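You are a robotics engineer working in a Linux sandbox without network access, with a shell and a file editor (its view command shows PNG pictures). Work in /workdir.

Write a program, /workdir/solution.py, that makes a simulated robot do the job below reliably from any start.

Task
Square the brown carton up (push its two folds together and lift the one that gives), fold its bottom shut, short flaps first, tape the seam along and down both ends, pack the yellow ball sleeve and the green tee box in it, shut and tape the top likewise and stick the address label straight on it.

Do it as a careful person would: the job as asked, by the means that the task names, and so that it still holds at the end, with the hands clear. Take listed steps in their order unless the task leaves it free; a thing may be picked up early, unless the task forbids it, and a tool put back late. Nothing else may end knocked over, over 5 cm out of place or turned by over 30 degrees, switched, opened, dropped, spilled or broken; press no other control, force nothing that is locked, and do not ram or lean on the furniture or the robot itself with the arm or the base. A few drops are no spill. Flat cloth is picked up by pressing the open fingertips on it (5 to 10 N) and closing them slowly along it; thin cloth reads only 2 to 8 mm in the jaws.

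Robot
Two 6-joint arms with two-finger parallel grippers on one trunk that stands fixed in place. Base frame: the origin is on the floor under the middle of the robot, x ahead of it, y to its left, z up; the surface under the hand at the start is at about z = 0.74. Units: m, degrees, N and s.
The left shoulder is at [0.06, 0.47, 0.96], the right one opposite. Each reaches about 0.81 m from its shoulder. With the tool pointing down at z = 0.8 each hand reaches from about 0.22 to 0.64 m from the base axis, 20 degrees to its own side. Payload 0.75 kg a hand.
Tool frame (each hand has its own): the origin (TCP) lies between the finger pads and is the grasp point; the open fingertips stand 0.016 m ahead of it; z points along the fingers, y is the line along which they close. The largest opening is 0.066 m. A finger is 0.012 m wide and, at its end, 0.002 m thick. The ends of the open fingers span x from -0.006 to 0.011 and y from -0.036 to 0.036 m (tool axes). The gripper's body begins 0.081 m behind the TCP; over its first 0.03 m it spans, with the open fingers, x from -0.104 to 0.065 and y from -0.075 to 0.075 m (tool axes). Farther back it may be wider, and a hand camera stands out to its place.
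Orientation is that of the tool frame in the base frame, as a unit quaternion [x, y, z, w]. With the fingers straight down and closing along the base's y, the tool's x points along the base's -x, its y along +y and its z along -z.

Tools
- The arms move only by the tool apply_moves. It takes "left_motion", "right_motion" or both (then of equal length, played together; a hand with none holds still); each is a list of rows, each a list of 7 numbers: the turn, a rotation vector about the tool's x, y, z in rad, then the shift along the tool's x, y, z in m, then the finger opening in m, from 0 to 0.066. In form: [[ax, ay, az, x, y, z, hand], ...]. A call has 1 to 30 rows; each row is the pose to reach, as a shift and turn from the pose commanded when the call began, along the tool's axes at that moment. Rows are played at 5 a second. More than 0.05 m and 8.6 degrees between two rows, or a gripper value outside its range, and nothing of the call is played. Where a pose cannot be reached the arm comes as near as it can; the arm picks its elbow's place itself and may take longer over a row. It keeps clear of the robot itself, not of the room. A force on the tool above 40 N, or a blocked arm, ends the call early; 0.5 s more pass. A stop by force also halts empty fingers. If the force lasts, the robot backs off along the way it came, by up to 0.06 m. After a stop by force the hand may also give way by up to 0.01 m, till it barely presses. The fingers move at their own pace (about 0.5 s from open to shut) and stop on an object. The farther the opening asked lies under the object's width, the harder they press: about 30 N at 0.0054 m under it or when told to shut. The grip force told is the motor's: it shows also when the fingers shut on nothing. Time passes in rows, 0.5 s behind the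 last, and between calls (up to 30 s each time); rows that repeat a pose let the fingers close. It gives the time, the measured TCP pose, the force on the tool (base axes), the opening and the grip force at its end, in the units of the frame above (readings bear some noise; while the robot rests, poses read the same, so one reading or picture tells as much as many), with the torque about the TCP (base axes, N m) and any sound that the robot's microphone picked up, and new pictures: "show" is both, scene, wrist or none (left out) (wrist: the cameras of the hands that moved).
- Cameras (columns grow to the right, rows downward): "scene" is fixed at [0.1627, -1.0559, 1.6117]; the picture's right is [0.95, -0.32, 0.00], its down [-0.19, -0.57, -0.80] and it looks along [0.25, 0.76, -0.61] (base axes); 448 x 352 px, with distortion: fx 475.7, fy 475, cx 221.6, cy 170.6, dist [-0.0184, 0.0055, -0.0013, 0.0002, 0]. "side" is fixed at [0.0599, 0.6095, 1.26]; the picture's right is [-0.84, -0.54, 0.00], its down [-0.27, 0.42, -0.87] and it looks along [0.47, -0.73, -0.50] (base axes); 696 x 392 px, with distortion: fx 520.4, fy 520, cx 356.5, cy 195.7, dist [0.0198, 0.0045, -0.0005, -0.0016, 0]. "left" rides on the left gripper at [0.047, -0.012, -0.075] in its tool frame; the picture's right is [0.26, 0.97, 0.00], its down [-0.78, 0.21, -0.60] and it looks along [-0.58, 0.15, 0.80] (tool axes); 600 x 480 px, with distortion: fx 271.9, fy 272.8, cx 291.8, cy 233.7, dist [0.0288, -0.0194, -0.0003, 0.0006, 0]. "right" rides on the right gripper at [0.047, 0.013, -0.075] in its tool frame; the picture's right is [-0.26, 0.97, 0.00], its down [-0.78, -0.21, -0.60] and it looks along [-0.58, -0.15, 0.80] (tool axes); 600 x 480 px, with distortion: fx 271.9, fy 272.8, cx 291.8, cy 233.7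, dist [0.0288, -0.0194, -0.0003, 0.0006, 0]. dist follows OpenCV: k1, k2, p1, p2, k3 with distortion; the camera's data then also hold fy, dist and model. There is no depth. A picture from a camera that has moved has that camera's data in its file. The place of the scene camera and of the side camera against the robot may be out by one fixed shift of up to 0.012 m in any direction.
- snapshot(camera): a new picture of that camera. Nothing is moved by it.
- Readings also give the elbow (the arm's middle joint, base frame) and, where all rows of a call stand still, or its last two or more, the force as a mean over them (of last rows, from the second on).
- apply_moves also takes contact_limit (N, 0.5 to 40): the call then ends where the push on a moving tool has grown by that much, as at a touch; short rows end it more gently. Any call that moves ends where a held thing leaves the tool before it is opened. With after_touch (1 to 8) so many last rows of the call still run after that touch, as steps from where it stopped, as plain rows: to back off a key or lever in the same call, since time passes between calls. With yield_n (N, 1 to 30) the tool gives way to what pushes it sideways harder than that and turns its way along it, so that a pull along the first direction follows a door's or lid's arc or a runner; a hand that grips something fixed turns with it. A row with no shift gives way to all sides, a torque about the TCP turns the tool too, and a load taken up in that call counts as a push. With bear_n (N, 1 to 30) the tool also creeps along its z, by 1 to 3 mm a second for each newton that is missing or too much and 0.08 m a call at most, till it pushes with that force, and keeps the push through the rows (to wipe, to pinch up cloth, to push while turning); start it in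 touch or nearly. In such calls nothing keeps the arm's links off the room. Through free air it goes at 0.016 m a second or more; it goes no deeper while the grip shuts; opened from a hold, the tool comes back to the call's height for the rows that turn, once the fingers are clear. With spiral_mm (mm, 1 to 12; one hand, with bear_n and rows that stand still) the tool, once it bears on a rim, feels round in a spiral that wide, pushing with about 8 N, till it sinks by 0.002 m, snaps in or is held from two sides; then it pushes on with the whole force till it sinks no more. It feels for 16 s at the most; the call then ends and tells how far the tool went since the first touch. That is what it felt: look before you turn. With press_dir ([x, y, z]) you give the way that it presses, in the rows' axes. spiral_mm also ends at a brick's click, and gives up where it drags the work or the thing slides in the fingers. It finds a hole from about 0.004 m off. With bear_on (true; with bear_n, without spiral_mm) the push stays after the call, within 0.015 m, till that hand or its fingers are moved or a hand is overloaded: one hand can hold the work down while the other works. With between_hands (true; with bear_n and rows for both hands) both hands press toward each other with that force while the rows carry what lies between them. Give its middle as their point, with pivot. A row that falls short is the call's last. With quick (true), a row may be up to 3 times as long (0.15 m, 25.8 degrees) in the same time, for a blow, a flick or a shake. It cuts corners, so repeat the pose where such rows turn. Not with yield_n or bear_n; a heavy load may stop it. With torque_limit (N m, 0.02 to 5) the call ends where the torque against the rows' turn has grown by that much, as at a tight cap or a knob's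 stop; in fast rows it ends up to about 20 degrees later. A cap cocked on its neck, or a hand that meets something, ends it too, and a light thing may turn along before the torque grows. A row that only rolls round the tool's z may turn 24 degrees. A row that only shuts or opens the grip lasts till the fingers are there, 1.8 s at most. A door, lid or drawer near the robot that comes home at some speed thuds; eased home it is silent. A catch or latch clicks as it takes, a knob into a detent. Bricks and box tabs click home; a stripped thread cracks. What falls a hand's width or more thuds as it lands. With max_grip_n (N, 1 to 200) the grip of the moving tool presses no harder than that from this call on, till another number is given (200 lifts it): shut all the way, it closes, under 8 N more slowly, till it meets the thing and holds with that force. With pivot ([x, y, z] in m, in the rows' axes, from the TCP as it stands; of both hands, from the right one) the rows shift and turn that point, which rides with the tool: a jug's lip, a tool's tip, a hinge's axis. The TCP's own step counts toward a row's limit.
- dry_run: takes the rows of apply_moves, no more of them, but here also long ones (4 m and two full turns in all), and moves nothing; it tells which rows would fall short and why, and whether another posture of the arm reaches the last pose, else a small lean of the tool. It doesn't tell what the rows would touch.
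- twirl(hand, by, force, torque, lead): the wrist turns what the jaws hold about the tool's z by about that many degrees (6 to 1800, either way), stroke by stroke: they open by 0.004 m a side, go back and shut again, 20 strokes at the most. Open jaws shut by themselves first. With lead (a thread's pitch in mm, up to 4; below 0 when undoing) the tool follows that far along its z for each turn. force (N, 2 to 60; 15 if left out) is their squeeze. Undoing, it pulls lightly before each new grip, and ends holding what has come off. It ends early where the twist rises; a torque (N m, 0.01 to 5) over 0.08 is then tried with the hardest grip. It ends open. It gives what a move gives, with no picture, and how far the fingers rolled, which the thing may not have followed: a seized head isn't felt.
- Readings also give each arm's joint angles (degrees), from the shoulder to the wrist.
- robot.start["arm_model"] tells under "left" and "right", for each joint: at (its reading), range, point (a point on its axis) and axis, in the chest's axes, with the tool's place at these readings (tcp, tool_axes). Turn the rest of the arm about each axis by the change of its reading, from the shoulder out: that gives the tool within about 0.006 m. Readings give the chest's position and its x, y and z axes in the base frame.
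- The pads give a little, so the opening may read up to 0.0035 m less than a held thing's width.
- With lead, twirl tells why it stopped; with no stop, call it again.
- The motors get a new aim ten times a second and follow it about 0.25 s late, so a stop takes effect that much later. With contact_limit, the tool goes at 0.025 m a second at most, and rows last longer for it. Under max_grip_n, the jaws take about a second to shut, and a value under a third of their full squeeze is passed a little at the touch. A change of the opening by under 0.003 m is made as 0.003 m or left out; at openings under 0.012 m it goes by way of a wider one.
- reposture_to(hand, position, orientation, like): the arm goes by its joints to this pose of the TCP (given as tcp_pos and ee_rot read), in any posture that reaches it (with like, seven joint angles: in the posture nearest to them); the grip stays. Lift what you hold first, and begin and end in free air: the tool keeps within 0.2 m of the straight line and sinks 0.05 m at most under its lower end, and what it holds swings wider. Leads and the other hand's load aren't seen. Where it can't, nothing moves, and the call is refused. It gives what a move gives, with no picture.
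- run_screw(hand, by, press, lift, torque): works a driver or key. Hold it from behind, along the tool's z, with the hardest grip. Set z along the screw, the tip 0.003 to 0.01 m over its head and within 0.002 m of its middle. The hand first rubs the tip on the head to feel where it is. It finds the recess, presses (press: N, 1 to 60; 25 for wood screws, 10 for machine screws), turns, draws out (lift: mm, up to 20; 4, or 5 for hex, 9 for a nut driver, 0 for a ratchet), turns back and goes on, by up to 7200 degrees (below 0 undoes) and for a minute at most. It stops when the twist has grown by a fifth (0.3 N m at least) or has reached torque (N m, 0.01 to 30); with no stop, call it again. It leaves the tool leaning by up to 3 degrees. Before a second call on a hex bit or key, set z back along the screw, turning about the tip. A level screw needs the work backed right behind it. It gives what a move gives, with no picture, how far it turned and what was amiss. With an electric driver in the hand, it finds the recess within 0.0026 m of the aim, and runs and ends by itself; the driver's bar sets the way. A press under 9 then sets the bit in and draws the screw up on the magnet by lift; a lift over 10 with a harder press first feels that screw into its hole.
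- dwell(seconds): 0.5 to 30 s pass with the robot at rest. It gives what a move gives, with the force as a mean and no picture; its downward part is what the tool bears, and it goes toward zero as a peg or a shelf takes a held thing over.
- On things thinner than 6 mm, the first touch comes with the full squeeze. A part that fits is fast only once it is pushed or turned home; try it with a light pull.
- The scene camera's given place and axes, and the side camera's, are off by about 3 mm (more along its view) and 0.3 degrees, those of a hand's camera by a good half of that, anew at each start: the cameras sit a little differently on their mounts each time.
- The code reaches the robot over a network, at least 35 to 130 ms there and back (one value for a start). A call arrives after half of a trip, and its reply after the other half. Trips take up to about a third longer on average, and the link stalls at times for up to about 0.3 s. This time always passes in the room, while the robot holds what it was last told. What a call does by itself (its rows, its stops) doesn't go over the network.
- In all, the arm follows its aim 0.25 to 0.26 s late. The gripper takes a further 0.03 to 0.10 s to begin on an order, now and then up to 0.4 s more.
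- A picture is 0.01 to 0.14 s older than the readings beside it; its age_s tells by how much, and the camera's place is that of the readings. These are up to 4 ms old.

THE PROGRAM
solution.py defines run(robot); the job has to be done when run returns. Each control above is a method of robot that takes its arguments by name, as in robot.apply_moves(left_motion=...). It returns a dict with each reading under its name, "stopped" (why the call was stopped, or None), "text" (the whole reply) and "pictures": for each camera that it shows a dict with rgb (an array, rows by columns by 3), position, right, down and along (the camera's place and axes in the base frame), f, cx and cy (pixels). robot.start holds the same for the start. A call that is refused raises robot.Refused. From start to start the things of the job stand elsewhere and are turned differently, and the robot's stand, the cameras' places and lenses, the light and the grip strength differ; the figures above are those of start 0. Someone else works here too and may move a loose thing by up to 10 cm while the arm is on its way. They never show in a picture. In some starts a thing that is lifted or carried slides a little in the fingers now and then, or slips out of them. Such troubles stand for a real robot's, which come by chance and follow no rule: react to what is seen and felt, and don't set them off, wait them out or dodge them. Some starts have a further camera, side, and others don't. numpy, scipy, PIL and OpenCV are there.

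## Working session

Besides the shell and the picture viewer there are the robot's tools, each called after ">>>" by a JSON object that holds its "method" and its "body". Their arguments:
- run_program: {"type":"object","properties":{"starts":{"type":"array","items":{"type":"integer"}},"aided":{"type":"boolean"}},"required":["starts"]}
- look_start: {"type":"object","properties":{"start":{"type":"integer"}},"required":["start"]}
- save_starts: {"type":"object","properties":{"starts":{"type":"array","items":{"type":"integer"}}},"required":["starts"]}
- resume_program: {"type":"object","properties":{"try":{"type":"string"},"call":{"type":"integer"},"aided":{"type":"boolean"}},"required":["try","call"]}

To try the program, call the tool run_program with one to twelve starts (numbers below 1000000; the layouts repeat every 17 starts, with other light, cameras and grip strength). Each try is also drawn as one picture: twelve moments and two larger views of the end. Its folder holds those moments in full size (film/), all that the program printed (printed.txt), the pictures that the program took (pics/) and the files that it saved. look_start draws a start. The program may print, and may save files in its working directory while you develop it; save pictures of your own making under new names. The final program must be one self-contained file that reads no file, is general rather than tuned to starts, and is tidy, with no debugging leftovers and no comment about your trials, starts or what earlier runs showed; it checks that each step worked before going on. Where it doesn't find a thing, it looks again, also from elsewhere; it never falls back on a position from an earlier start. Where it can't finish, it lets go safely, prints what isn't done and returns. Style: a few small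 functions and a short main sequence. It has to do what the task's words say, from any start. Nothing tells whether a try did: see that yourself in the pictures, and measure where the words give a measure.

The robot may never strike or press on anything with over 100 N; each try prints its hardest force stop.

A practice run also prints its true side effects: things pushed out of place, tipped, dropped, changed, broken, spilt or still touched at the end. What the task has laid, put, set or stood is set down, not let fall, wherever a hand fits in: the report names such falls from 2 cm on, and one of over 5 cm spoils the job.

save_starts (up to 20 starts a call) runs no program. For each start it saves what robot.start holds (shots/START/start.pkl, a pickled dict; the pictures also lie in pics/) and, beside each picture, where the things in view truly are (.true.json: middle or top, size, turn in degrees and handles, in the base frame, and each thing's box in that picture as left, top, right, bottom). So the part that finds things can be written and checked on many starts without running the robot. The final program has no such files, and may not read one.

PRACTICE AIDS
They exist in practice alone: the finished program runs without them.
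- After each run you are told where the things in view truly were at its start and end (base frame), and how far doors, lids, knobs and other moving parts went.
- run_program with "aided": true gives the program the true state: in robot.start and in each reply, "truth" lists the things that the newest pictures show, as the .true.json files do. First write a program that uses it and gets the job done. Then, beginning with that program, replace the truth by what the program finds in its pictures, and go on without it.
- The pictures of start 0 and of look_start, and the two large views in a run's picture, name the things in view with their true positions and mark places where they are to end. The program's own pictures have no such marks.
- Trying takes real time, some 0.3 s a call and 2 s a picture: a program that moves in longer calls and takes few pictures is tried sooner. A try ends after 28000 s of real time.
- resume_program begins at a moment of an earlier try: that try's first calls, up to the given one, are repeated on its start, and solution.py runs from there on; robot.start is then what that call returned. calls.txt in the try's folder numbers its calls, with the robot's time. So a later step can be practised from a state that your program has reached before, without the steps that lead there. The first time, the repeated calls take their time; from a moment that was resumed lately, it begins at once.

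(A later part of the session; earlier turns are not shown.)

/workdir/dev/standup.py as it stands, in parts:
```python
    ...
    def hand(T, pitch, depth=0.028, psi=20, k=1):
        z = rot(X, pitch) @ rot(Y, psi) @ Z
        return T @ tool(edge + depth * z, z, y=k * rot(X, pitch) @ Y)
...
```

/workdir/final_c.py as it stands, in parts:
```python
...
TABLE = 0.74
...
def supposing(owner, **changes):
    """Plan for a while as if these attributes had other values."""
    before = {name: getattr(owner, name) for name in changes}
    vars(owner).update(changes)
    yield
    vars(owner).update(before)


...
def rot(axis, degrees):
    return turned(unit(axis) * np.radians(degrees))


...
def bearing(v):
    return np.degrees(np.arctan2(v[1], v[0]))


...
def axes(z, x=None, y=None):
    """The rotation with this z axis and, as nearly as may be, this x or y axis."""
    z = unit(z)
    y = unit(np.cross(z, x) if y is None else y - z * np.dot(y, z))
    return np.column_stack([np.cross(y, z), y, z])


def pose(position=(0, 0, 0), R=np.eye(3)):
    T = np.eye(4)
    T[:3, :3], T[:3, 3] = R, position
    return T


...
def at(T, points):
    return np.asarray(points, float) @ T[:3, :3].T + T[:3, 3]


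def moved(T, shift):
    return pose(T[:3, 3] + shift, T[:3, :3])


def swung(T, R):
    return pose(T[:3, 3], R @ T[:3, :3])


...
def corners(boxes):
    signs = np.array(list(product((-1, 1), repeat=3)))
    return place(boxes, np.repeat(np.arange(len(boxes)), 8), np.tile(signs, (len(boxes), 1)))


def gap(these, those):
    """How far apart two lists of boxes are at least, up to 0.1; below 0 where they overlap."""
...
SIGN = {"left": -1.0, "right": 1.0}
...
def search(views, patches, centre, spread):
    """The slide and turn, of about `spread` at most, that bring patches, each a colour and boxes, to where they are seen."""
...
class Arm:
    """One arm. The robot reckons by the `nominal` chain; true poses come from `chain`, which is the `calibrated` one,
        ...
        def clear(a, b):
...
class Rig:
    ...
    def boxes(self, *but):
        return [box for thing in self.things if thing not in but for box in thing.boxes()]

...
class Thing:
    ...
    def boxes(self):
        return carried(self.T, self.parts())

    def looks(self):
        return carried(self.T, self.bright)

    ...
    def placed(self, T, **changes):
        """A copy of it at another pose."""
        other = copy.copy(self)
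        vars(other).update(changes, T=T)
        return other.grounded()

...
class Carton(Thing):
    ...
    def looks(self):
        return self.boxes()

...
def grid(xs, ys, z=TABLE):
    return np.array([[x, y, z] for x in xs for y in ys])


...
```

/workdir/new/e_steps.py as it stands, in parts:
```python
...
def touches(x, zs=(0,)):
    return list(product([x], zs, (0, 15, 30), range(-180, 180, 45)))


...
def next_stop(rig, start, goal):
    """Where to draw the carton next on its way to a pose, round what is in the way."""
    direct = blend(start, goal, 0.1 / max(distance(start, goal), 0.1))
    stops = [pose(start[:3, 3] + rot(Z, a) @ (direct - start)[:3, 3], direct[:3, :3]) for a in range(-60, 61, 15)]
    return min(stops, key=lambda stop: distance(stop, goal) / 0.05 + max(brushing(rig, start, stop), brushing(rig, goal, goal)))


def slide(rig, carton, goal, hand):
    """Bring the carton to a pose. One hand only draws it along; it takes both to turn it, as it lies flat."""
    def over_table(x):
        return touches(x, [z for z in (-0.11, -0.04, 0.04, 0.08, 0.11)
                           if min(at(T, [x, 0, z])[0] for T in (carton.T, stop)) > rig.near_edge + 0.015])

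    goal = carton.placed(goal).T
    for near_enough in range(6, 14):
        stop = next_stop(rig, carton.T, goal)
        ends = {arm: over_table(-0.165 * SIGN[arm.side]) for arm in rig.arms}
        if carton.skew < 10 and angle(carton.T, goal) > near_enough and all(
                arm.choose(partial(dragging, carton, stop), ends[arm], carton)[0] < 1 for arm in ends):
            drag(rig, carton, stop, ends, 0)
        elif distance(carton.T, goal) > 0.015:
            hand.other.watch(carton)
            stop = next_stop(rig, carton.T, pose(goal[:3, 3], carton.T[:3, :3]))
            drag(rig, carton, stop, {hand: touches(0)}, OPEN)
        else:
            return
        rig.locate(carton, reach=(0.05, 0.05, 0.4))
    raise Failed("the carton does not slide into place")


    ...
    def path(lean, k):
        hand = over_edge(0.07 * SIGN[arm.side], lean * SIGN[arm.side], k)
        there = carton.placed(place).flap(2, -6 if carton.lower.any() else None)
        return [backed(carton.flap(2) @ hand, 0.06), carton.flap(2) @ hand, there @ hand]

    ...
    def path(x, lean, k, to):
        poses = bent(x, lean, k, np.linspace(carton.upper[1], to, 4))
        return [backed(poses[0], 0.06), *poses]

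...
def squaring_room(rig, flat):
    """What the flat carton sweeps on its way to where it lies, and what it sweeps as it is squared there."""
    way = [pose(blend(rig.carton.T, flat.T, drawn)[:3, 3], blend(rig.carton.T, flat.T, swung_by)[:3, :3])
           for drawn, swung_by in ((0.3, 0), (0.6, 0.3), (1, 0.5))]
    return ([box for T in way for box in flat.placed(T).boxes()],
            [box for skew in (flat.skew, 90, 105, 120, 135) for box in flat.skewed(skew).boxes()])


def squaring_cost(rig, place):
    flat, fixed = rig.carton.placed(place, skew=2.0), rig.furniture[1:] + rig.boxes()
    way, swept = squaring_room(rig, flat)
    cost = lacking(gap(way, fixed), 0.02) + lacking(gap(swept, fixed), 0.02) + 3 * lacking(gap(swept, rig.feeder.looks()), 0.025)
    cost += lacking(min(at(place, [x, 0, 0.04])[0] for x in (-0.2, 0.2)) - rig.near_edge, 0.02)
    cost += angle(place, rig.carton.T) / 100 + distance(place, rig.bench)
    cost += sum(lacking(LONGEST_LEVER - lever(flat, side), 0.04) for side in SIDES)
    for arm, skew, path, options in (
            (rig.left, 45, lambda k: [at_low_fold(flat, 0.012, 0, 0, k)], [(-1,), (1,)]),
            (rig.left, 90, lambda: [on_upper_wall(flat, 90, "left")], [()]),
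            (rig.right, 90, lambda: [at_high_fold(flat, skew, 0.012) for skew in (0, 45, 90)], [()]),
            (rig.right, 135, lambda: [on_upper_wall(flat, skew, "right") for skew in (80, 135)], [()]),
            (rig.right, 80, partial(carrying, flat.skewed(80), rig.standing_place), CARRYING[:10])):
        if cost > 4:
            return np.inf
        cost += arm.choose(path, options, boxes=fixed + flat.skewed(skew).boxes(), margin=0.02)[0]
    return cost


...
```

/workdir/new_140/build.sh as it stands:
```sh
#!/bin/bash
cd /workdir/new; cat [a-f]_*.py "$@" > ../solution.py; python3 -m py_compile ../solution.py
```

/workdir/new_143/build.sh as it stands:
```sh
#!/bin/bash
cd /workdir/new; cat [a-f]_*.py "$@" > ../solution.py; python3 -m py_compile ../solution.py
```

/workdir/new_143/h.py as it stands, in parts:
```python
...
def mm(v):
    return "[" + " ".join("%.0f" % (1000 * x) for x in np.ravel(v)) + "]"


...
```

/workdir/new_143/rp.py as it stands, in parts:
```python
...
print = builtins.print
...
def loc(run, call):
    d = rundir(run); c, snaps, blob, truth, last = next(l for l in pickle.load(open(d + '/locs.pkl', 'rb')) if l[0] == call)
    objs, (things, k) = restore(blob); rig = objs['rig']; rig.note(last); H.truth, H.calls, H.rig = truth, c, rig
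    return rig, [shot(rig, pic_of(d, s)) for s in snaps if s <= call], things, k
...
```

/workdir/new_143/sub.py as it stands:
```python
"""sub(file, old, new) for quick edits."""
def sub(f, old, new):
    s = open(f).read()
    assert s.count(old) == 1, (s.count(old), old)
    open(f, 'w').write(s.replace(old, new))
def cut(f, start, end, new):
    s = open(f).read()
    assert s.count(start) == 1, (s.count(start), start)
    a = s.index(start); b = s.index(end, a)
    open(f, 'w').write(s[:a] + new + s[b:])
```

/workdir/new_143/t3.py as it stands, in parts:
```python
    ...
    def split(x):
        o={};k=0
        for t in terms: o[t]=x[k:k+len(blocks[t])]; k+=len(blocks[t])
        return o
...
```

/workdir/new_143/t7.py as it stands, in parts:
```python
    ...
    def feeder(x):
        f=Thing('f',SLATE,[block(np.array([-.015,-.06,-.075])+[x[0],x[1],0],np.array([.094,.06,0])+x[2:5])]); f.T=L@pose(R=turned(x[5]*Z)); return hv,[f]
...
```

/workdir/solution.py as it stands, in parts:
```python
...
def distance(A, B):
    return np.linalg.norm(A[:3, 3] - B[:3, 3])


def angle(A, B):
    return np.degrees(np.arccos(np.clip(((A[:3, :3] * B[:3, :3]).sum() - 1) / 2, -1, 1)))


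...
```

```bash
cd /workdir/new; sed -i 's/for skew in (flat.skew, 90, 105, 120, 135) for box/for skew in (flat.skew, *range(30, 136, 15)) for box/; s/rig.feeder.looks()), 0.025)/rig.feeder.looks()), 0.02)/' e_steps.py; ./build.sh; sed -i 's/else 4\]/else 6]/' /tmp/s2.py; (timeout 550 python3 /tmp/s2.py 138_start141 138_start142 138_start137 138_start143 138_start152 138_start140 138_start138 > /tmp/o1 2>&1 &  timeout 550 python3 /tmp/s2.py 134_start136 134_start128 134_start133 134_start134 134_start122 134_start127 > /tmp/o2 2>&1; wait); cat /tmp/o1 /tmp/o2
```

```text
138_start141 5 edge 0.2 place [360 -220] 100 label gap -7
   3.43 [320 -295] 90 [3, 3] 16 edge 80 lever [260, 260]
   inf [320 -320] 70 [-25, -49] 41 edge 14 lever [514, 193]
   inf [320 -295] 70 [-25, -49] 33 edge 14 lever [505, 184]
   inf [320 -270] 70 [-25, -49] 16 edge 14 lever [497, 175]
   inf [320 -245] 70 [-25, -49] 0 edge 14 lever [488, 167]
   inf [320 -220] 70 [-25, -49] -16 edge 14 lever [480, 158]
138_start142 6 edge 0.246 place [360 -195] 90 label gap 23
   1.01 [360 -195] 90 [13, 23] 23 edge 74 lever [300, 300]
138_start137 1 edge 0.248 place [400 -120] 100 label gap 4
   1.25 [380 -95] 100 [7, 19] 19 edge 57 lever [217, 380]
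   1.26 [380 -120] 100 [7, 19] 24 edge 57 lever [212, 375]
   1.28 [380 -145] 100 [7, 19] 28 edge 57 lever [208, 371]
   1.3 [380 -170] 100 [7, 19] 32 edge 57 lever [204, 367]
   1.37 [400 -170] 100 [27, 13] 13 edge 77 lever [223, 386]
   1.59 [420 -170] 110 [37, 19] 20 edge 66 lever [119, 440]
138_start143 7 edge 0.248 place [380 -95] 90 label gap 9
   1.1 [380 -170] 80 [17, 22] 33 edge 57 lever [426, 263]
   1.19 [380 -145] 90 [29, 17] 17 edge 92 lever [320, 320]
   1.28 [380 -195] 80 [17, 15] 52 edge 57 lever [430, 267]
   1.3 [380 -95] 100 [28, 19] 43 edge 57 lever [217, 380]
   1.4 [360 -95] 90 [9, 29] 29 edge 72 lever [300, 300]
   1.41 [360 -120] 90 [9, 29] 29 edge 72 lever [300, 300]
138_start152 16 edge 0.254 place [400 -95] 100 label gap 29
   0.85 [400 -95] 100 [29, 29] 29 edge 71 lever [236, 399]
138_start140 4 edge 0.258 place [400 -95] 90 label gap 18
   1.09 [400 -95] 90 [24, 18] 18 edge 102 lever [340, 340]
138_start138 2 edge 0.294 place [420 -95] 90 label gap 40
   0.86 [420 -145] 90 [71, 62] 88 edge 86 lever [360, 360]
   0.86 [420 -95] 90 [71, 30] 40 edge 86 lever [360, 360]
   0.87 [420 -120] 90 [71, 37] 65 edge 86 lever [360, 360]
   0.87 [440 -120] 90 [72, 37] 65 edge 106 lever [380, 380]
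   0.88 [400 -95] 90 [60, 30] 40 edge 66 lever [340, 340]
   0.88 [420 -170] 90 [71, 76] 100 edge 86 lever [360, 360]
134_start136 0 edge 0.306 place [360 -120] 90 label gap -4
   2.17 [380 -170] 100 [30, 15] 15 edge 0 lever [204, 367]
   2.55 [380 -145] 100 [22, 11] 11 edge 0 lever [208, 371]
   3.51 [340 -195] 90 [4, 23] 26 edge -6 lever [280, 280]
   3.52 [340 -220] 90 [4, 23] 33 edge -6 lever [280, 280]
   3.58 [340 -145] 90 [4, 14] 14 edge -6 lever [280, 280]
   3.59 [380 -120] 100 [8, 7] 7 edge 0 lever [212, 375]
134_start128 9 edge 0.25 place [400 -95] 100 label gap -11
   3.73 [400 -120] 110 [5, 2] 15 edge 44 lever [117, 439]
   4.11 [400 -95] 110 [5, 2] 6 edge 44 lever [126, 447]
   inf [320 -320] 70 [-33, -49] 100 edge -35 lever [514, 193]
   inf [320 -295] 70 [-33, -49] 95 edge -35 lever [505, 184]
   inf [320 -270] 70 [-33, -49] 72 edge -35 lever [497, 175]
   inf [320 -245] 70 [-33, -49] 49 edge -35 lever [488, 167]
134_start133 14 edge 0.302 place [400 -95] 80 label gap 18
   0.91 [420 -95] 90 [35, 32] 32 edge 78 lever [360, 360]
   0.92 [420 -120] 90 [41, 32] 32 edge 78 lever [360, 360]
   0.92 [400 -95] 80 [41, 18] 18 edge 23 lever [432, 269]
   0.92 [400 -95] 90 [46, 48] 48 edge 57 lever [340, 340]
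   0.93 [420 -145] 90 [35, 32] 32 edge 78 lever [360, 360]
   0.94 [400 -120] 90 [43, 48] 48 edge 57 lever [340, 340]
134_start134 15 edge 0.354 place [420 -120] 90 label gap 37
   2.58 [420 -120] 90 [3, 37] 37 edge 25 lever [360, 360]
134_start122 3 edge 0.3 place [420 -95] 100 label gap 40
   0.82 [420 -95] 100 [39, 40] 40 edge 45 lever [256, 419]
134_start127 8 edge 0.252 place [420 -95] 100 label gap 44
   0.88 [420 -95] 100 [55, 44] 44 edge 93 lever [256, 419]
```

```bash
cd /workdir/new; cat > /tmp/e.py <<'E'
import sys; sys.path.insert(0,'/workdir/new')
from sub import *
sub('e_steps.py', '''        if cost > 4:
            return np.inf
        cost += arm.choose(path, options, boxes=fixed + flat''', '''        if cost > 5:
            return cost + 100
        cost += arm.choose(path, options, boxes=fixed + flat''')
E
python3 /tmp/e.py; ./build.sh; cat > /tmp/s3.py <<'E'
import sys
exec(open('/workdir/new/rp.py').read())
import re
run=sys.argv[1]; xs,ys,As=eval(sys.argv[2])
t=open(f'/workdir/runs/{run}/log.txt').read()
call=int(re.search(r'#(\d+) see (slide/drag|square/push_folds)',t).group(1))
rig, views, things, k = loc(run, call)
print(run,[mm(corners([b])[[0,-1]]) for b in rig.furniture])
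places = [pose(p, rot(Z, a) @ axes(-X, x=Y)) for a in As for p in grid(xs, ys)]
log=[]
ch=Arm.choose
def choose(*a,**k):
    r=ch(*a,**k); log.append(round(float(r[0]),2)); return r
Arm.choose=choose
with supposing(rig, things=[rig.feeder, rig.gun]):
    out=[]
    for p in places:
        log.clear(); c=squaring_cost(rig,p); flat, fixed = rig.carton.placed(p, skew=2.0), rig.furniture[1:] + rig.boxes()
        out.append((round(c,2), mm(p[:2,3]), round(bearing(p[:,0])), [int(1000*gap(b,fixed)) for b in squaring_room(rig,flat)], int(1000*gap(squaring_room(rig,flat)[1], rig.feeder.looks())), list(log)))
    for o in sorted(out)[:12]: print('  ',*o)
E
(timeout 550 python3 /tmp/s3.py 138_start141 "np.arange(.32,.39,.01),np.arange(-.32,-.2,.0125),(0,5,10,15)" > /tmp/o1 2>&1 &  timeout 550 python3 /tmp/s3.py 134_start128 "np.arange(.36,.43,.01),np.arange(-.22,-.09,.0125),(0,5,10,15,20)" > /tmp/o2 2>&1; wait); cat /tmp/o1 /tmp/o2
```

```text
138_start141 ['[0 -2000 0 2000 2000 740]', '[-300 -600 0 190 600 830]', '[658 -415 743 771 47 1027]']
   3.43 [320 -295] 90 [3, 3] 16 [0.3, 0.15, 0.8, 0.11, 0.53]
   3.98 [330 -295] 90 [13, 13] 16 [0.2, 0.27, 2.41, 0.11, 0.56]
   4.09 [320 -282] 90 [3, 3] 7 [0.26, 0.05, 0.77, 0.11, 0.35]
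   4.49 [330 -245] 95 [6, -5] 6 [0.23, 0.04, 0.2, 0.1, 0.27]
   4.61 [320 -308] 90 [3, 3] 25 [0.37, 0.79, 1.08, 0.11, 0.78]
   4.68 [330 -232] 95 [6, -5] 5 [0.26, 0.04, 0.18, 0.1, 0.22]
   4.73 [330 -282] 90 [13, 7] 7 [0.15, 0.07, 2.32, 0.1, 0.37]
   4.83 [350 -245] 100 [15, -7] 6 [0.21, 0.04, 0.19, 0.1, 0.82]
   4.91 [330 -220] 95 [6, -5] 4 [0.3, 0.04, 0.18, 0.09, 0.21]
   5.08 [330 -257] 95 [6, -5] 7 [0.2, 0.04, 0.88, 0.1, 0.4]
   5.29 [340 -295] 90 [23, 12] 16 [0.24, 0.55, 3.4, 0.11, 0.59]
   5.31 [340 -232] 100 [8, -16] 12 [0.18, 0.04, 0.17, 0.1, 0.51]
134_start128 ['[0 -2000 0 2000 2000 740]', '[-300 -600 0 190 600 830]', '[713 -494 743 875 -39 1022]']
   3.02 [400 -107] 110 [5, 2] 13 [0.14, 0.08, 0.23, 0.1, 0.2]
   3.04 [390 -95] 105 [0, 10] 10 [0.16, 0.1, 0.16, 0.09, 0.21]
   3.39 [390 -107] 105 [0, 8] 8 [0.16, 0.09, 0.16, 0.09, 0.22]
   3.53 [390 -120] 105 [0, 11] 12 [0.16, 0.09, 0.89, 0.09, 0.22]
   3.73 [400 -120] 110 [5, 2] 15 [0.14, 0.08, 1.18, 0.09, 0.2]
   3.97 [400 -120] 105 [9, 7] 7 [0.16, 0.09, 1.15, 0.09, 0.2]
   4.11 [400 -95] 110 [5, 2] 6 [0.15, 0.09, 0.15, 0.1, 0.2]
   4.23 [380 -107] 105 [-10, 1] 18 [0.16, 0.09, 0.16, 0.09, 0.21]
   4.38 [380 -95] 105 [-10, 1] 15 [0.16, 0.1, 0.16, 0.09, 0.21]
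   4.38 [400 -95] 105 [9, 0] 3 [0.16, 0.1, 0.15, 0.09, 0.19]
   4.42 [390 -107] 110 [-4, -6] 20 [0.14, 0.08, 0.16, 0.09, 0.22]
   4.61 [410 -107] 110 [11, 2] 5 [0.15, 0.08, 0.42, 0.1, 0.2]
```

```bash
cd /workdir/new; cat > /tmp/e.py <<'E'
import sys; sys.path.insert(0,'/workdir/new')
from sub import *
sub('e_steps.py', '''    for near_enough in range(6, 14):
        stop = next_stop(rig, carton.T, goal)
''', '''    for slack in np.geomspace(1, 3, 8):
        askew, away = angle(carton.T, goal) > 3 * slack, distance(carton.T, goal) > 0.01 * slack
        stop = next_stop(rig, carton.T, goal)
''')
sub('e_steps.py', "angle(carton.T, goal) > near_enough and all(", "(askew or away) and all(")
sub('e_steps.py', "        elif distance(carton.T, goal) > 0.015:\n            hand.other", "        elif away:\n            hand.other")
E
python3 /tmp/e.py; ./build.sh; awk 'length>130' ../solution.py; sed -n '/^def slide/,/^# ---/p' e_steps.py; (timeout 250 python3 mock.py 5 > /tmp/o1 2>&1 & timeout 250 python3 mock.py 9 > /tmp/o2 2>&1; wait); tail -n 8 /tmp/o1 /tmp/o2 | cut -c1-200; ./build.sh; cp ../solution.py ../final_d.py; cp -r ../new ../new_144; cd ..; python3 - <<'E'
from PIL import Image, ImageDraw
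import glob
S=[155,156,157,160,161,162,167,169,170,171,176]
W,H=330,260
out=Image.new('RGB',(W*4,H*3))
for i,s in enumerate(S):
    f=sorted(glob.glob(f'runs/143_start{s}/pics/*'+('left' if s in (169,171) else 'right')+'.png'),key=lambda p:int(p.split('/')[-1].split('_')[0]))[-1]
    im=Image.open(f).convert('RGB').crop((130,20,460,280)); ImageDraw.Draw(im).text((5,5),str(s),fill=(255,255,0))
    out.paste(im,(i%4*W,i//4*H))
out.save('v/a.png')
E
```

```text
def slide(rig, carton, goal, hand):
    """Bring the carton to a pose. One hand only draws it along; it takes both to turn it, as it lies flat."""
    def over_table(x):
        return touches(x, [z for z in (-0.11, -0.04, 0.04, 0.08, 0.11)
                           if min(at(T, [x, 0, z])[0] for T in (carton.T, stop)) > rig.near_edge + 0.015])

    goal = carton.placed(goal).T
    for slack in np.geomspace(1, 3, 8):
        askew, away = angle(carton.T, goal) > 3 * slack, distance(carton.T, goal) > 0.01 * slack
        stop = next_stop(rig, carton.T, goal)
        ends = {arm: over_table(-0.165 * SIGN[arm.side]) for arm in rig.arms}
        if carton.skew < 10 and (askew or away) and all(
                arm.choose(partial(dragging, carton, stop), ends[arm], carton)[0] < 1 for arm in ends):
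            drag(rig, carton, stop, ends, 0)
        elif away:
            hand.other.watch(carton)
            stop = next_stop(rig, carton.T, pose(goal[:3, 3], carton.T[:3, :3]))
            drag(rig, carton, stop, {hand: touches(0)}, OPEN)
        else:
            return
        rig.locate(carton, reach=(0.05, 0.05, 0.4))
    raise Failed("the carton does not slide into place")


# ---------------------------------------------------------------- squaring the carton
==> /tmp/o1 <==
--- layout 5
places [360 -140] [330 30] [320 -295] 90 [490 250] 0 [490 340] 0
  r stand_up/carry cost 1.47 (22 -10 1) [117   2 153 -66  77  69]
DONE #630 t=1095 cpu=81

==> /tmp/o2 <==
--- layout 9
places [370 -50] [370 30] [400 -120] 110 [520 310] 180 [490 400] 0
DONE #624 t=1078 cpu=80
```

View /workdir/v/a.png

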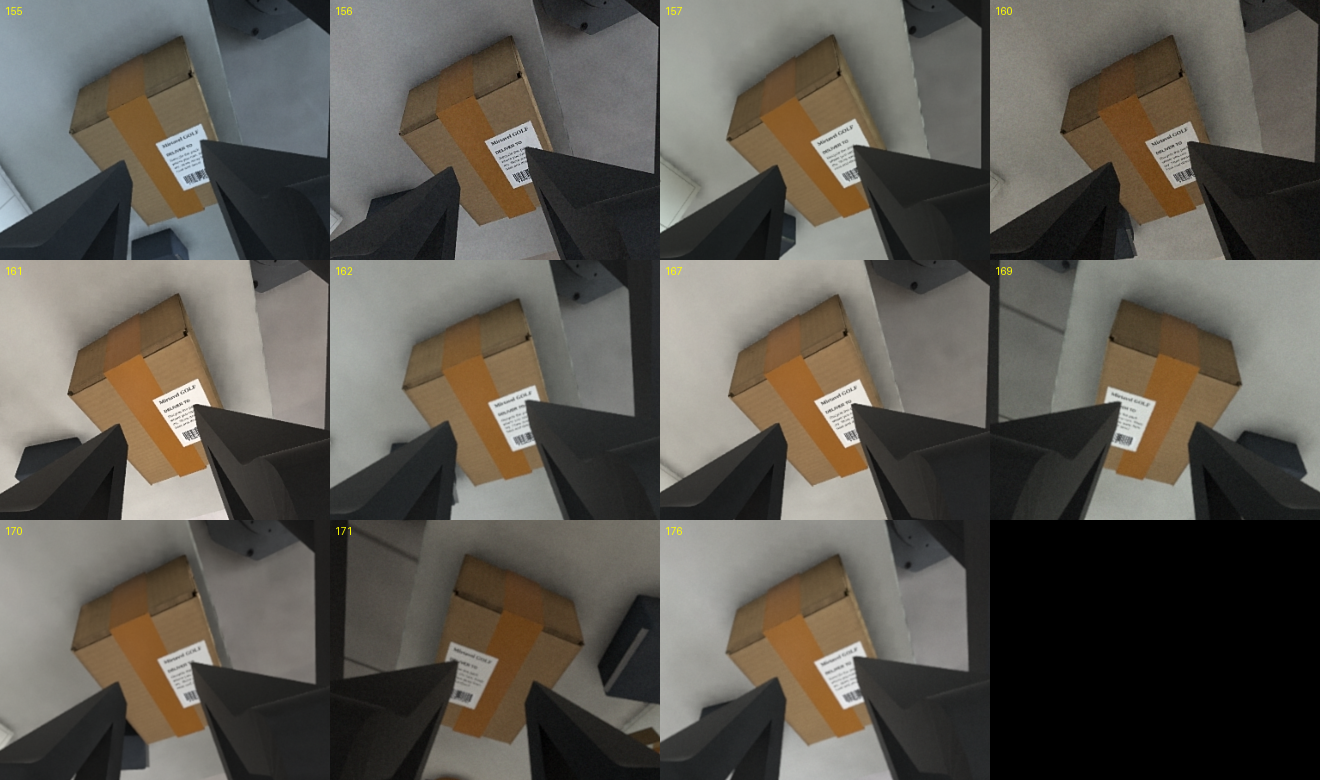

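```bash
cd /workdir; cat > /tmp/s4.py <<'E'
import sys
exec(open('/workdir/new/rp.py').read())
import re
for run,(x,y,a) in eval(sys.argv[1]):
    t=open(f'/workdir/runs/{run}/log.txt').read()
    call=int(re.search(r'#(\d+) see (slide/drag|square/push_folds)',t).group(1))
    rig, views, things, k = loc(run, call)
    goal=rig.carton.placed(pose([x,y,TABLE], rot(Z, a) @ axes(-X, x=Y))).T
    log=[]
    if not hasattr(Arm,'ch'): Arm.ch=Arm.choose
    def choose(*a,**k):
        r=Arm.ch(*a,**k); log.append(round(float(r[0]),2)); return r
    Arm.choose=choose
    print(run,x,y,a)
    for dx,dy,da in [(0,0,0),(.01,0,0),(-.01,0,0),(0,.01,0),(0,-.01,0),(0,0,3),(0,0,-3),(0,0,15),(0,0,-15)]:
        T=swung(moved(goal,[dx,dy,0]),rot(Z,da)); rig.carton.T=T
        log.clear()
        ot=lambda x: touches(x, [z for z in (-0.11, -0.04, 0.04, 0.08, 0.11) if min(at(U, [x, 0, z])[0] for U in (T, goal)) > rig.near_edge + 0.015])
        for arm in rig.arms: arm.choose(partial(dragging, rig.carton, goal), ot(-0.165*SIGN[arm.side]), rig.carton, boxes=rig.furniture+rig.boxes())
        two=list(log); log.clear()
        with supposing(rig, things=[rig.feeder, rig.gun]): squaring_cost(rig,T)
        print('  ',dx,dy,da,'drag',two,'square',log,'label',int(1000*gap(squaring_room(rig,rig.carton.placed(T))[1], rig.feeder.looks())))
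E
(python3 /tmp/s4.py "[('138_start141',(.32,-.295,0)),('138_start141',(.35,-.24,10))]" > /tmp/o1 2>&1 & python3 /tmp/s4.py "[('134_start128',(.4,-.12,20)),('134_start136',(.38,-.17,10))]" > /tmp/o2 2>&1; wait); cat /tmp/o1 /tmp/o2
```

```text
138_start141 0.32 -0.295 0
   0 0 0 drag [0.21, 0.04] square [0.3, 0.15, 0.8, 0.11, 0.53] label 16
   0.01 0 0 drag [0.27, 0.04] square [0.2, 0.27, 2.41, 0.11, 0.56] label 16
   -0.01 0 0 drag [0.89, 0.05] square [0.45, 0.08, 0.26, 0.11, 0.49] label 16
   0 0.01 0 drag [0.21, 0.04] square [0.26, 0.06, 0.8, 0.11, 0.38] label 9
   0 -0.01 0 drag [0.35, 0.04] square [0.35, 0.51, 0.84, 0.11, 0.72] label 23
   0 0 3 drag [0.68, 0.04] square [0.12, 0.07, 3.64] label 12
   0 0 -3 drag [0.24, 0.05] square [0.24, 0.34, 0.36, 0.11, 0.32] label 20
   0 0 15 drag [0.75, 0.04] square [] label 60
   0 0 -15 drag [2.75, 0.06] square [] label 31
138_start141 0.35 -0.24 10
   0 0 0 drag [0.06, 0.03] square [0.19, 0.04, 0.16, 0.1, 0.71] label 4
   0.01 0 0 drag [0.06, 0.03] square [] label -3
   -0.01 0 0 drag [0.07, 0.03] square [] label 14
   0 0.01 0 drag [0.06, 0.03] square [0.17, 0.04, 0.16] label 2
   0 -0.01 0 drag [0.06, 0.03] square [0.22, 0.04, 0.36, 0.1, 0.94] label 6
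   0 0 3 drag [0.07, 0.03] square [] label 14
   0 0 -3 drag [0.06, 0.03] square [] label -5
   0 0 15 drag [0.08, 0.03] square [] label 49
   0 0 -15 drag [0.29, 0.04] square [] label -17
134_start128 0.4 -0.12 20
   0 0 0 drag [0.03, 0.04] square [0.14, 0.08, 1.18, 0.09, 0.2] label 15
   0.01 0 0 drag [0.03, 0.04] square [0.15, 0.08, 1.59, 0.1, 0.2] label 5
   -0.01 0 0 drag [0.03, 0.04] square [0.14, 0.08, 0.85, 0.09, 0.22] label 24
   0 0.01 0 drag [0.03, 0.04] square [0.14, 0.08, 0.36, 0.1, 0.2] label 12
   0 -0.01 0 drag [0.03, 0.04] square [0.14, 0.07, 2.53, 0.09, 0.22] label 18
   0 0 3 drag [0.03, 0.04] square [0.13, 0.07, 1.28, 0.1, 0.26] label 22
   0 0 -3 drag [0.03, 0.04] square [0.15, 0.08, 1.12, 0.09, 0.2] label 8
   0 0 15 drag [0.03, 0.04] square [] label 42
   0 0 -15 drag [0.04, 0.05] square [] label -18
134_start136 0.38 -0.17 10
   0 0 0 drag [0.03, 0.05] square [0.13, 0.08, 0.32, 0.09, 0.22] label 15
   0.01 0 0 drag [0.03, 0.05] square [0.13, 0.08, 0.32, 0.09, 0.22] label 6
   -0.01 0 0 drag [0.03, 0.05] square [0.16, 0.08, 0.33, 0.09, 0.22] label 25
   0 0.01 0 drag [0.03, 0.05] square [0.13, 0.08, 0.17, 0.09, 0.22] label 14
   0 -0.01 0 drag [0.03, 0.05] square [0.13, 0.08, 1.08, 0.09, 0.22] label 17
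   0 0 3 drag [0.03, 0.05] square [0.17, 0.07, 0.25, 0.09, 0.23] label 28
   0 0 -3 drag [0.03, 0.04] square [0.14, 0.08, 0.37, 0.09, 0.21] label 2
   0 0 15 drag [0.04, 0.05] square [] label 70
   0 0 -15 drag [0.08, 0.04] square [] label -2
```

>>> {"method": "run_program", "body": {"starts": [192,179,187,188,177,184,193,172,209,196,204,226]}}

```text
start 192: the program ran to its end; ended at 486 s after 356 calls; force stops 0; side effects: none; picture: runs/144_start192/film.png
truly, at the start (base frame, m): brown carton middle [0.482, -0.173, 0.742], turned -90.0 degrees; yellow ball sleeve middle [0.285, 0.143, 0.763], turned -111.0 degrees; brown carton inside top [0.437, -0.173, 0.818], turned -90.0 degrees; green tee box middle [0.378, 0.068, 0.755], turned 93.0 degrees; address label middle [0.489, 0.018, 0.815], turned -87.0 degrees; brown carton left bottom flap middle [0.397, -0.143, 0.748], turned to 0.0 degrees (shut 90.0, open 0.0); brown carton front bottom flap middle [0.393, -0.174, 0.742], turned to 0.0 degrees (shut 90.0, open 0.0); brown carton left wall middle [0.482, -0.143, 0.748], turned to 2.0 degrees (shut 90.0, open 0.0); brown carton back bottom flap middle [0.394, -0.324, 0.751], turned to 0.0 degrees (shut 90.0, open 0.0); brown carton back wall middle [0.483, -0.323, 0.751], turned to 178.0 degrees (shut 90.0, open 0.0); brown carton right bottom flap middle [0.398, -0.354, 0.744], turned to -0.0 degrees (shut 90.0, open 0.0); brown carton right wall middle [0.483, -0.353, 0.744], turned to 2.0 degrees (shut 90.0, open 0.0); brown carton left top flap middle [0.567, -0.142, 0.748], turned to 0.0 degrees (shut 90.0, open 0.0); brown carton front top flap middle [0.571, -0.172, 0.742], turned to 0.0 degrees (shut 90.0, open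 0.0); label feeder middle [0.524, 0.019, 0.777], turned -87.0 degrees; brown carton back top flap middle [0.572, -0.322, 0.751], turned to 0.0 degrees (shut 90.0, open 0.0)
truly, at the end (base frame, m): brown carton middle [0.324, -0.177, 0.742], turned -90.0 degrees; yellow ball sleeve middle [0.492, 0.253, 0.763], turned 0.0 degrees; brown carton inside top [0.28, -0.177, 0.818], turned -90.0 degrees; green tee box middle [0.491, 0.342, 0.755], turned -180.0 degrees; address label middle [0.489, 0.018, 0.815], turned -87.0 degrees; brown carton back bottom flap middle [0.235, -0.288, 0.846], turned to 0.0 degrees (shut 90.0, open 0.0); brown carton back wall middle [0.324, -0.289, 0.846], turned to 138.1 degrees (shut 90.0, open 0.0); brown carton right bottom flap middle [0.239, -0.339, 0.792], turned to -0.0 degrees (shut 90.0, open 0.0); brown carton back top flap middle [0.413, -0.289, 0.845], turned to 0.5 degrees (shut 90.0, open 0.0); brown carton right wall middle [0.324, -0.339, 0.792], turned to 41.9 degrees (shut 90.0, open 0.0); brown carton right top flap middle [0.409, -0.339, 0.792], turned to -0.1 degrees (shut 90.0, open 0.0); label feeder middle [0.524, 0.019, 0.777], turned -87.0 degrees; brown carton left top flap middle [0.409, -0.127, 0.795], turned to 0.0 degrees (shut 90.0, open 0.0); brown carton left wall middle [0.325, -0.127, 0.795], turned to 41.9 degrees (shut 90.0, open 0.0); brown carton left bottom flap middle [0.24, -0.127, 0.795], turned to 0.3 degrees (shut 90.0, open 0.0)
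truly, parts that move: brown carton left bottom flap turns from 90 (shut) to 0 (open) degrees: 0 at the start, 0 to 0.4 on the way, 0.3 at the end; brown carton front bottom flap turns from 90 (shut) to 0 (open) degrees: 0 at the start, 0 to 0.1 on the way, 0.1 at the end; brown carton left wall turns from 90 (shut) to 0 (open) degrees: 2 at the start, 2 to 91 on the way, 41.9 at the end; brown carton back bottom flap turns from 90 (shut) to 0 (open) degrees: 0 at the start, 0 to 0 on the way, 0 at the end; brown carton back wall turns from 90 (shut) to 0 (open) degrees: 178 at the start, 89 to 178 on the way, 138.1 at the end; brown carton right bottom flap turns from 90 (shut) to 0 (open) degrees: -0 at the start, -0 to -0 on the way, -0 at the end; brown carton right wall turns from 90 (shut) to 0 (open) degrees: 2 at the start, 2 to 91 on the way, 41.9 at the end; brown carton left top flap turns from 90 (shut) to 0 (open) degrees: 0 at the start, 0 to 0 on the way, 0 at the end
Beginning a step anew, as the right hand found nothing to press on.
Beginning a step anew, as the right hand has no room for its work.
Beginning a step anew, as the right hand has no room for its work.
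Beginning a step anew, as the right hand has no room for its work.
Beginning a step anew, as the right hand has no room for its work.
Beginning a step anew, as the right hand has no room for its work.
Stopped: the right hand has no room for its work. Not done: square the carton, stand it up, shut its bottom, tape its bottom, turn it over, pack it, shut its top, tape its top, stick the label on.

start 179: the program ran to its end; ended at 1457 s after 1133 calls; force stops 0; side effects: none; picture: runs/144_start179/film.png
truly, at the start (base frame, m): brown carton middle [0.431, -0.163, 0.742], turned -44.0 degrees; yellow ball sleeve middle [0.385, 0.073, 0.763], turned 43.0 degrees; brown carton inside top [0.4, -0.196, 0.818], turned -44.0 degrees; green tee box middle [0.45, 0.198, 0.755], turned -152.0 degrees; address label middle [0.536, 0.065, 0.815], turned -113.0 degrees; brown carton left bottom flap middle [0.35, -0.204, 0.748], turned to 0.0 degrees (shut 90.0, open 0.0); brown carton left wall middle [0.409, -0.143, 0.748], turned to 2.0 degrees (shut 90.0, open 0.0); brown carton front bottom flap middle [0.369, -0.228, 0.742], turned to 0.0 degrees (shut 90.0, open 0.0); brown carton back bottom flap middle [0.478, -0.331, 0.751], turned to 0.0 degrees (shut 90.0, open 0.0); brown carton left top flap middle [0.467, -0.081, 0.748], turned to 0.0 degrees (shut 90.0, open 0.0); brown carton back wall middle [0.539, -0.267, 0.751], turned to 178.0 degrees (shut 90.0, open 0.0); brown carton front top flap middle [0.492, -0.099, 0.742], turned to 0.0 degrees (shut 90.0, open 0.0); brown carton right bottom flap middle [0.503, -0.349, 0.744], turned to -0.0 degrees (shut 90.0, open 0.0); brown carton back top flap middle [0.601, -0.202, 0.751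], turned to 0.0 degrees (shut 90.0, open 0.0); label feeder middle [0.568, 0.051, 0.777], turned -113.0 degrees; red tape gun middle [0.469, -0.508, 0.769], turned 18.0 degrees
truly, at the end (base frame, m): brown carton middle [0.454, -0.055, 0.792], turned -94.0 degrees; address label middle [0.339, -0.052, 0.845], turned 177.0 degrees; brown carton right top flap middle [0.373, -0.118, 0.839], turned to 89.9 degrees (shut 90.0, open 0.0); brown carton left top flap middle [0.382, 0.019, 0.839], turned to 90.7 degrees (shut 90.0, open 0.0); brown carton back top flap middle [0.339, -0.047, 0.843], turned to 90.3 degrees (shut 90.0, open 0.0); brown carton right wall middle [0.37, -0.157, 0.792], turned to 90.1 degrees (shut 90.0, open 0.0); brown carton left wall middle [0.385, 0.057, 0.792], turned to 90.1 degrees (shut 90.0, open 0.0); brown carton front top flap middle [0.416, -0.053, 0.843], turned to 90.2 degrees (shut 90.0, open 0.0); brown carton back wall middle [0.301, -0.045, 0.792], turned to 89.9 degrees (shut 90.0, open 0.0); label feeder middle [0.568, 0.051, 0.777], turned -113.0 degrees; red tape gun middle [0.469, -0.503, 0.769], turned 20.0 degrees
truly, parts that move: brown carton left bottom flap turns from 90 (shut) to 0 (open) degrees: 0 at the start, -5.7 to 101.4 on the way, 89.7 at the end; brown carton left wall turns from 90 (shut) to 0 (open) degrees: 2 at the start, 2 to 135 on the way, 90.1 at the end; brown carton front bottom flap turns from 90 (shut) to 0 (open) degrees: 0 at the start, 0 to 90.3 on the way, 90 at the end; brown carton back bottom flap turns from 90 (shut) to 0 (open) degrees: 0 at the start, -3 to 90.3 on the way, 90 at the end; brown carton left top flap turns from 90 (shut) to 0 (open) degrees: 0 at the start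, 0 to 172 on the way, 90.7 at the end; brown carton back wall turns from 90 (shut) to 0 (open) degrees: 178 at the start, 45 to 178 on the way, 89.9 at the end; brown carton front top flap turns from 90 (shut) to 0 (open) degrees: 0 at the start, -6.1 to 90.3 on the way, 90.2 at the end; brown carton right bottom flap turns from 90 (shut) to 0 (open) degrees: -0 at the start, -0.1 to 172 on the way, 89.7 at the end

start 187: the program ran to its end; ended at 1445 s after 1110 calls; force stops 0; side effects: none; picture: runs/144_start187/film.png
truly, at the start (base frame, m): brown carton middle [0.458, -0.162, 0.742], turned -77.0 degrees; yellow ball sleeve middle [0.391, 0.181, 0.763], turned 102.0 degrees; brown carton inside top [0.414, -0.171, 0.818], turned -77.0 degrees; green tee box middle [0.393, 0.055, 0.755], turned 9.0 degrees; address label middle [0.525, 0.099, 0.815], turned -116.0 degrees; brown carton front bottom flap middle [0.371, -0.181, 0.742], turned to 0.0 degrees (shut 90.0, open 0.0); brown carton left bottom flap middle [0.368, -0.151, 0.748], turned to 0.0 degrees (shut 90.0, open 0.0); brown carton back bottom flap middle [0.404, -0.327, 0.751], turned to 0.0 degrees (shut 90.0, open 0.0); brown carton left wall middle [0.451, -0.132, 0.748], turned to 2.0 degrees (shut 90.0, open 0.0); brown carton back wall middle [0.491, -0.308, 0.751], turned to 178.0 degrees (shut 90.0, open 0.0); brown carton right bottom flap middle [0.415, -0.356, 0.744], turned to -0.0 degrees (shut 90.0, open 0.0); brown carton left top flap middle [0.534, -0.113, 0.748], turned to 0.0 degrees (shut 90.0, open 0.0); brown carton front top flap middle [0.544, -0.142, 0.742], turned to 0.0 degrees (shut 90.0, open 0.0); brown carton back top flap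 middle [0.577, -0.288, 0.751], turned to 0.0 degrees (shut 90.0, open 0.0); label feeder middle [0.556, 0.084, 0.777], turned -116.0 degrees; red tape gun middle [0.528, -0.494, 0.769], turned 0.0 degrees
truly, at the end (base frame, m): brown carton middle [0.464, -0.053, 0.792], turned -87.0 degrees; address label middle [0.346, -0.062, 0.845], turned -175.0 degrees; brown carton right top flap middle [0.391, -0.126, 0.839], turned to 90.0 degrees (shut 90.0, open 0.0); brown carton left top flap middle [0.383, 0.011, 0.838], turned to 91.2 degrees (shut 90.0, open 0.0); brown carton back top flap middle [0.348, -0.059, 0.843], turned to 90.3 degrees (shut 90.0, open 0.0); brown carton right wall middle [0.392, -0.164, 0.792], turned to 90.0 degrees (shut 90.0, open 0.0); brown carton left wall middle [0.381, 0.049, 0.792], turned to 90.0 degrees (shut 90.0, open 0.0); brown carton front top flap middle [0.425, -0.055, 0.843], turned to 90.3 degrees (shut 90.0, open 0.0); brown carton back wall middle [0.31, -0.061, 0.792], turned to 90.0 degrees (shut 90.0, open 0.0); label feeder middle [0.556, 0.084, 0.777], turned -116.0 degrees
truly, parts that move: brown carton front bottom flap turns from 90 (shut) to 0 (open) degrees: 0 at the start, 0 to 90.3 on the way, 90 at the end; brown carton left bottom flap turns from 90 (shut) to 0 (open) degrees: 0 at the start, -3.8 to 100 on the way, 89.7 at the end; brown carton back bottom flap turns from 90 (shut) to 0 (open) degrees: 0 at the start, -3 to 90.3 on the way, 90 at the end; brown carton left wall turns from 90 (shut) to 0 (open) degrees: 2 at the start, 2 to 133.9 on the way, 90 at the end; brown carton back wall turns from 90 (shut) to 0 (open) degrees: 178 at the start, 46.1 to 178 on the way, 90 at the end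; brown carton right bottom flap turns from 90 (shut) to 0 (open) degrees: -0 at the start, -0.1 to 172 on the way, 89.7 at the end; brown carton left top flap turns from 90 (shut) to 0 (open) degrees: 0 at the start, 0 to 172 on the way, 91.2 at the end; brown carton front top flap turns from 90 (shut) to 0 (open) degrees: 0 at the start, -5.1 to 90.3 on the way, 90.3 at the end

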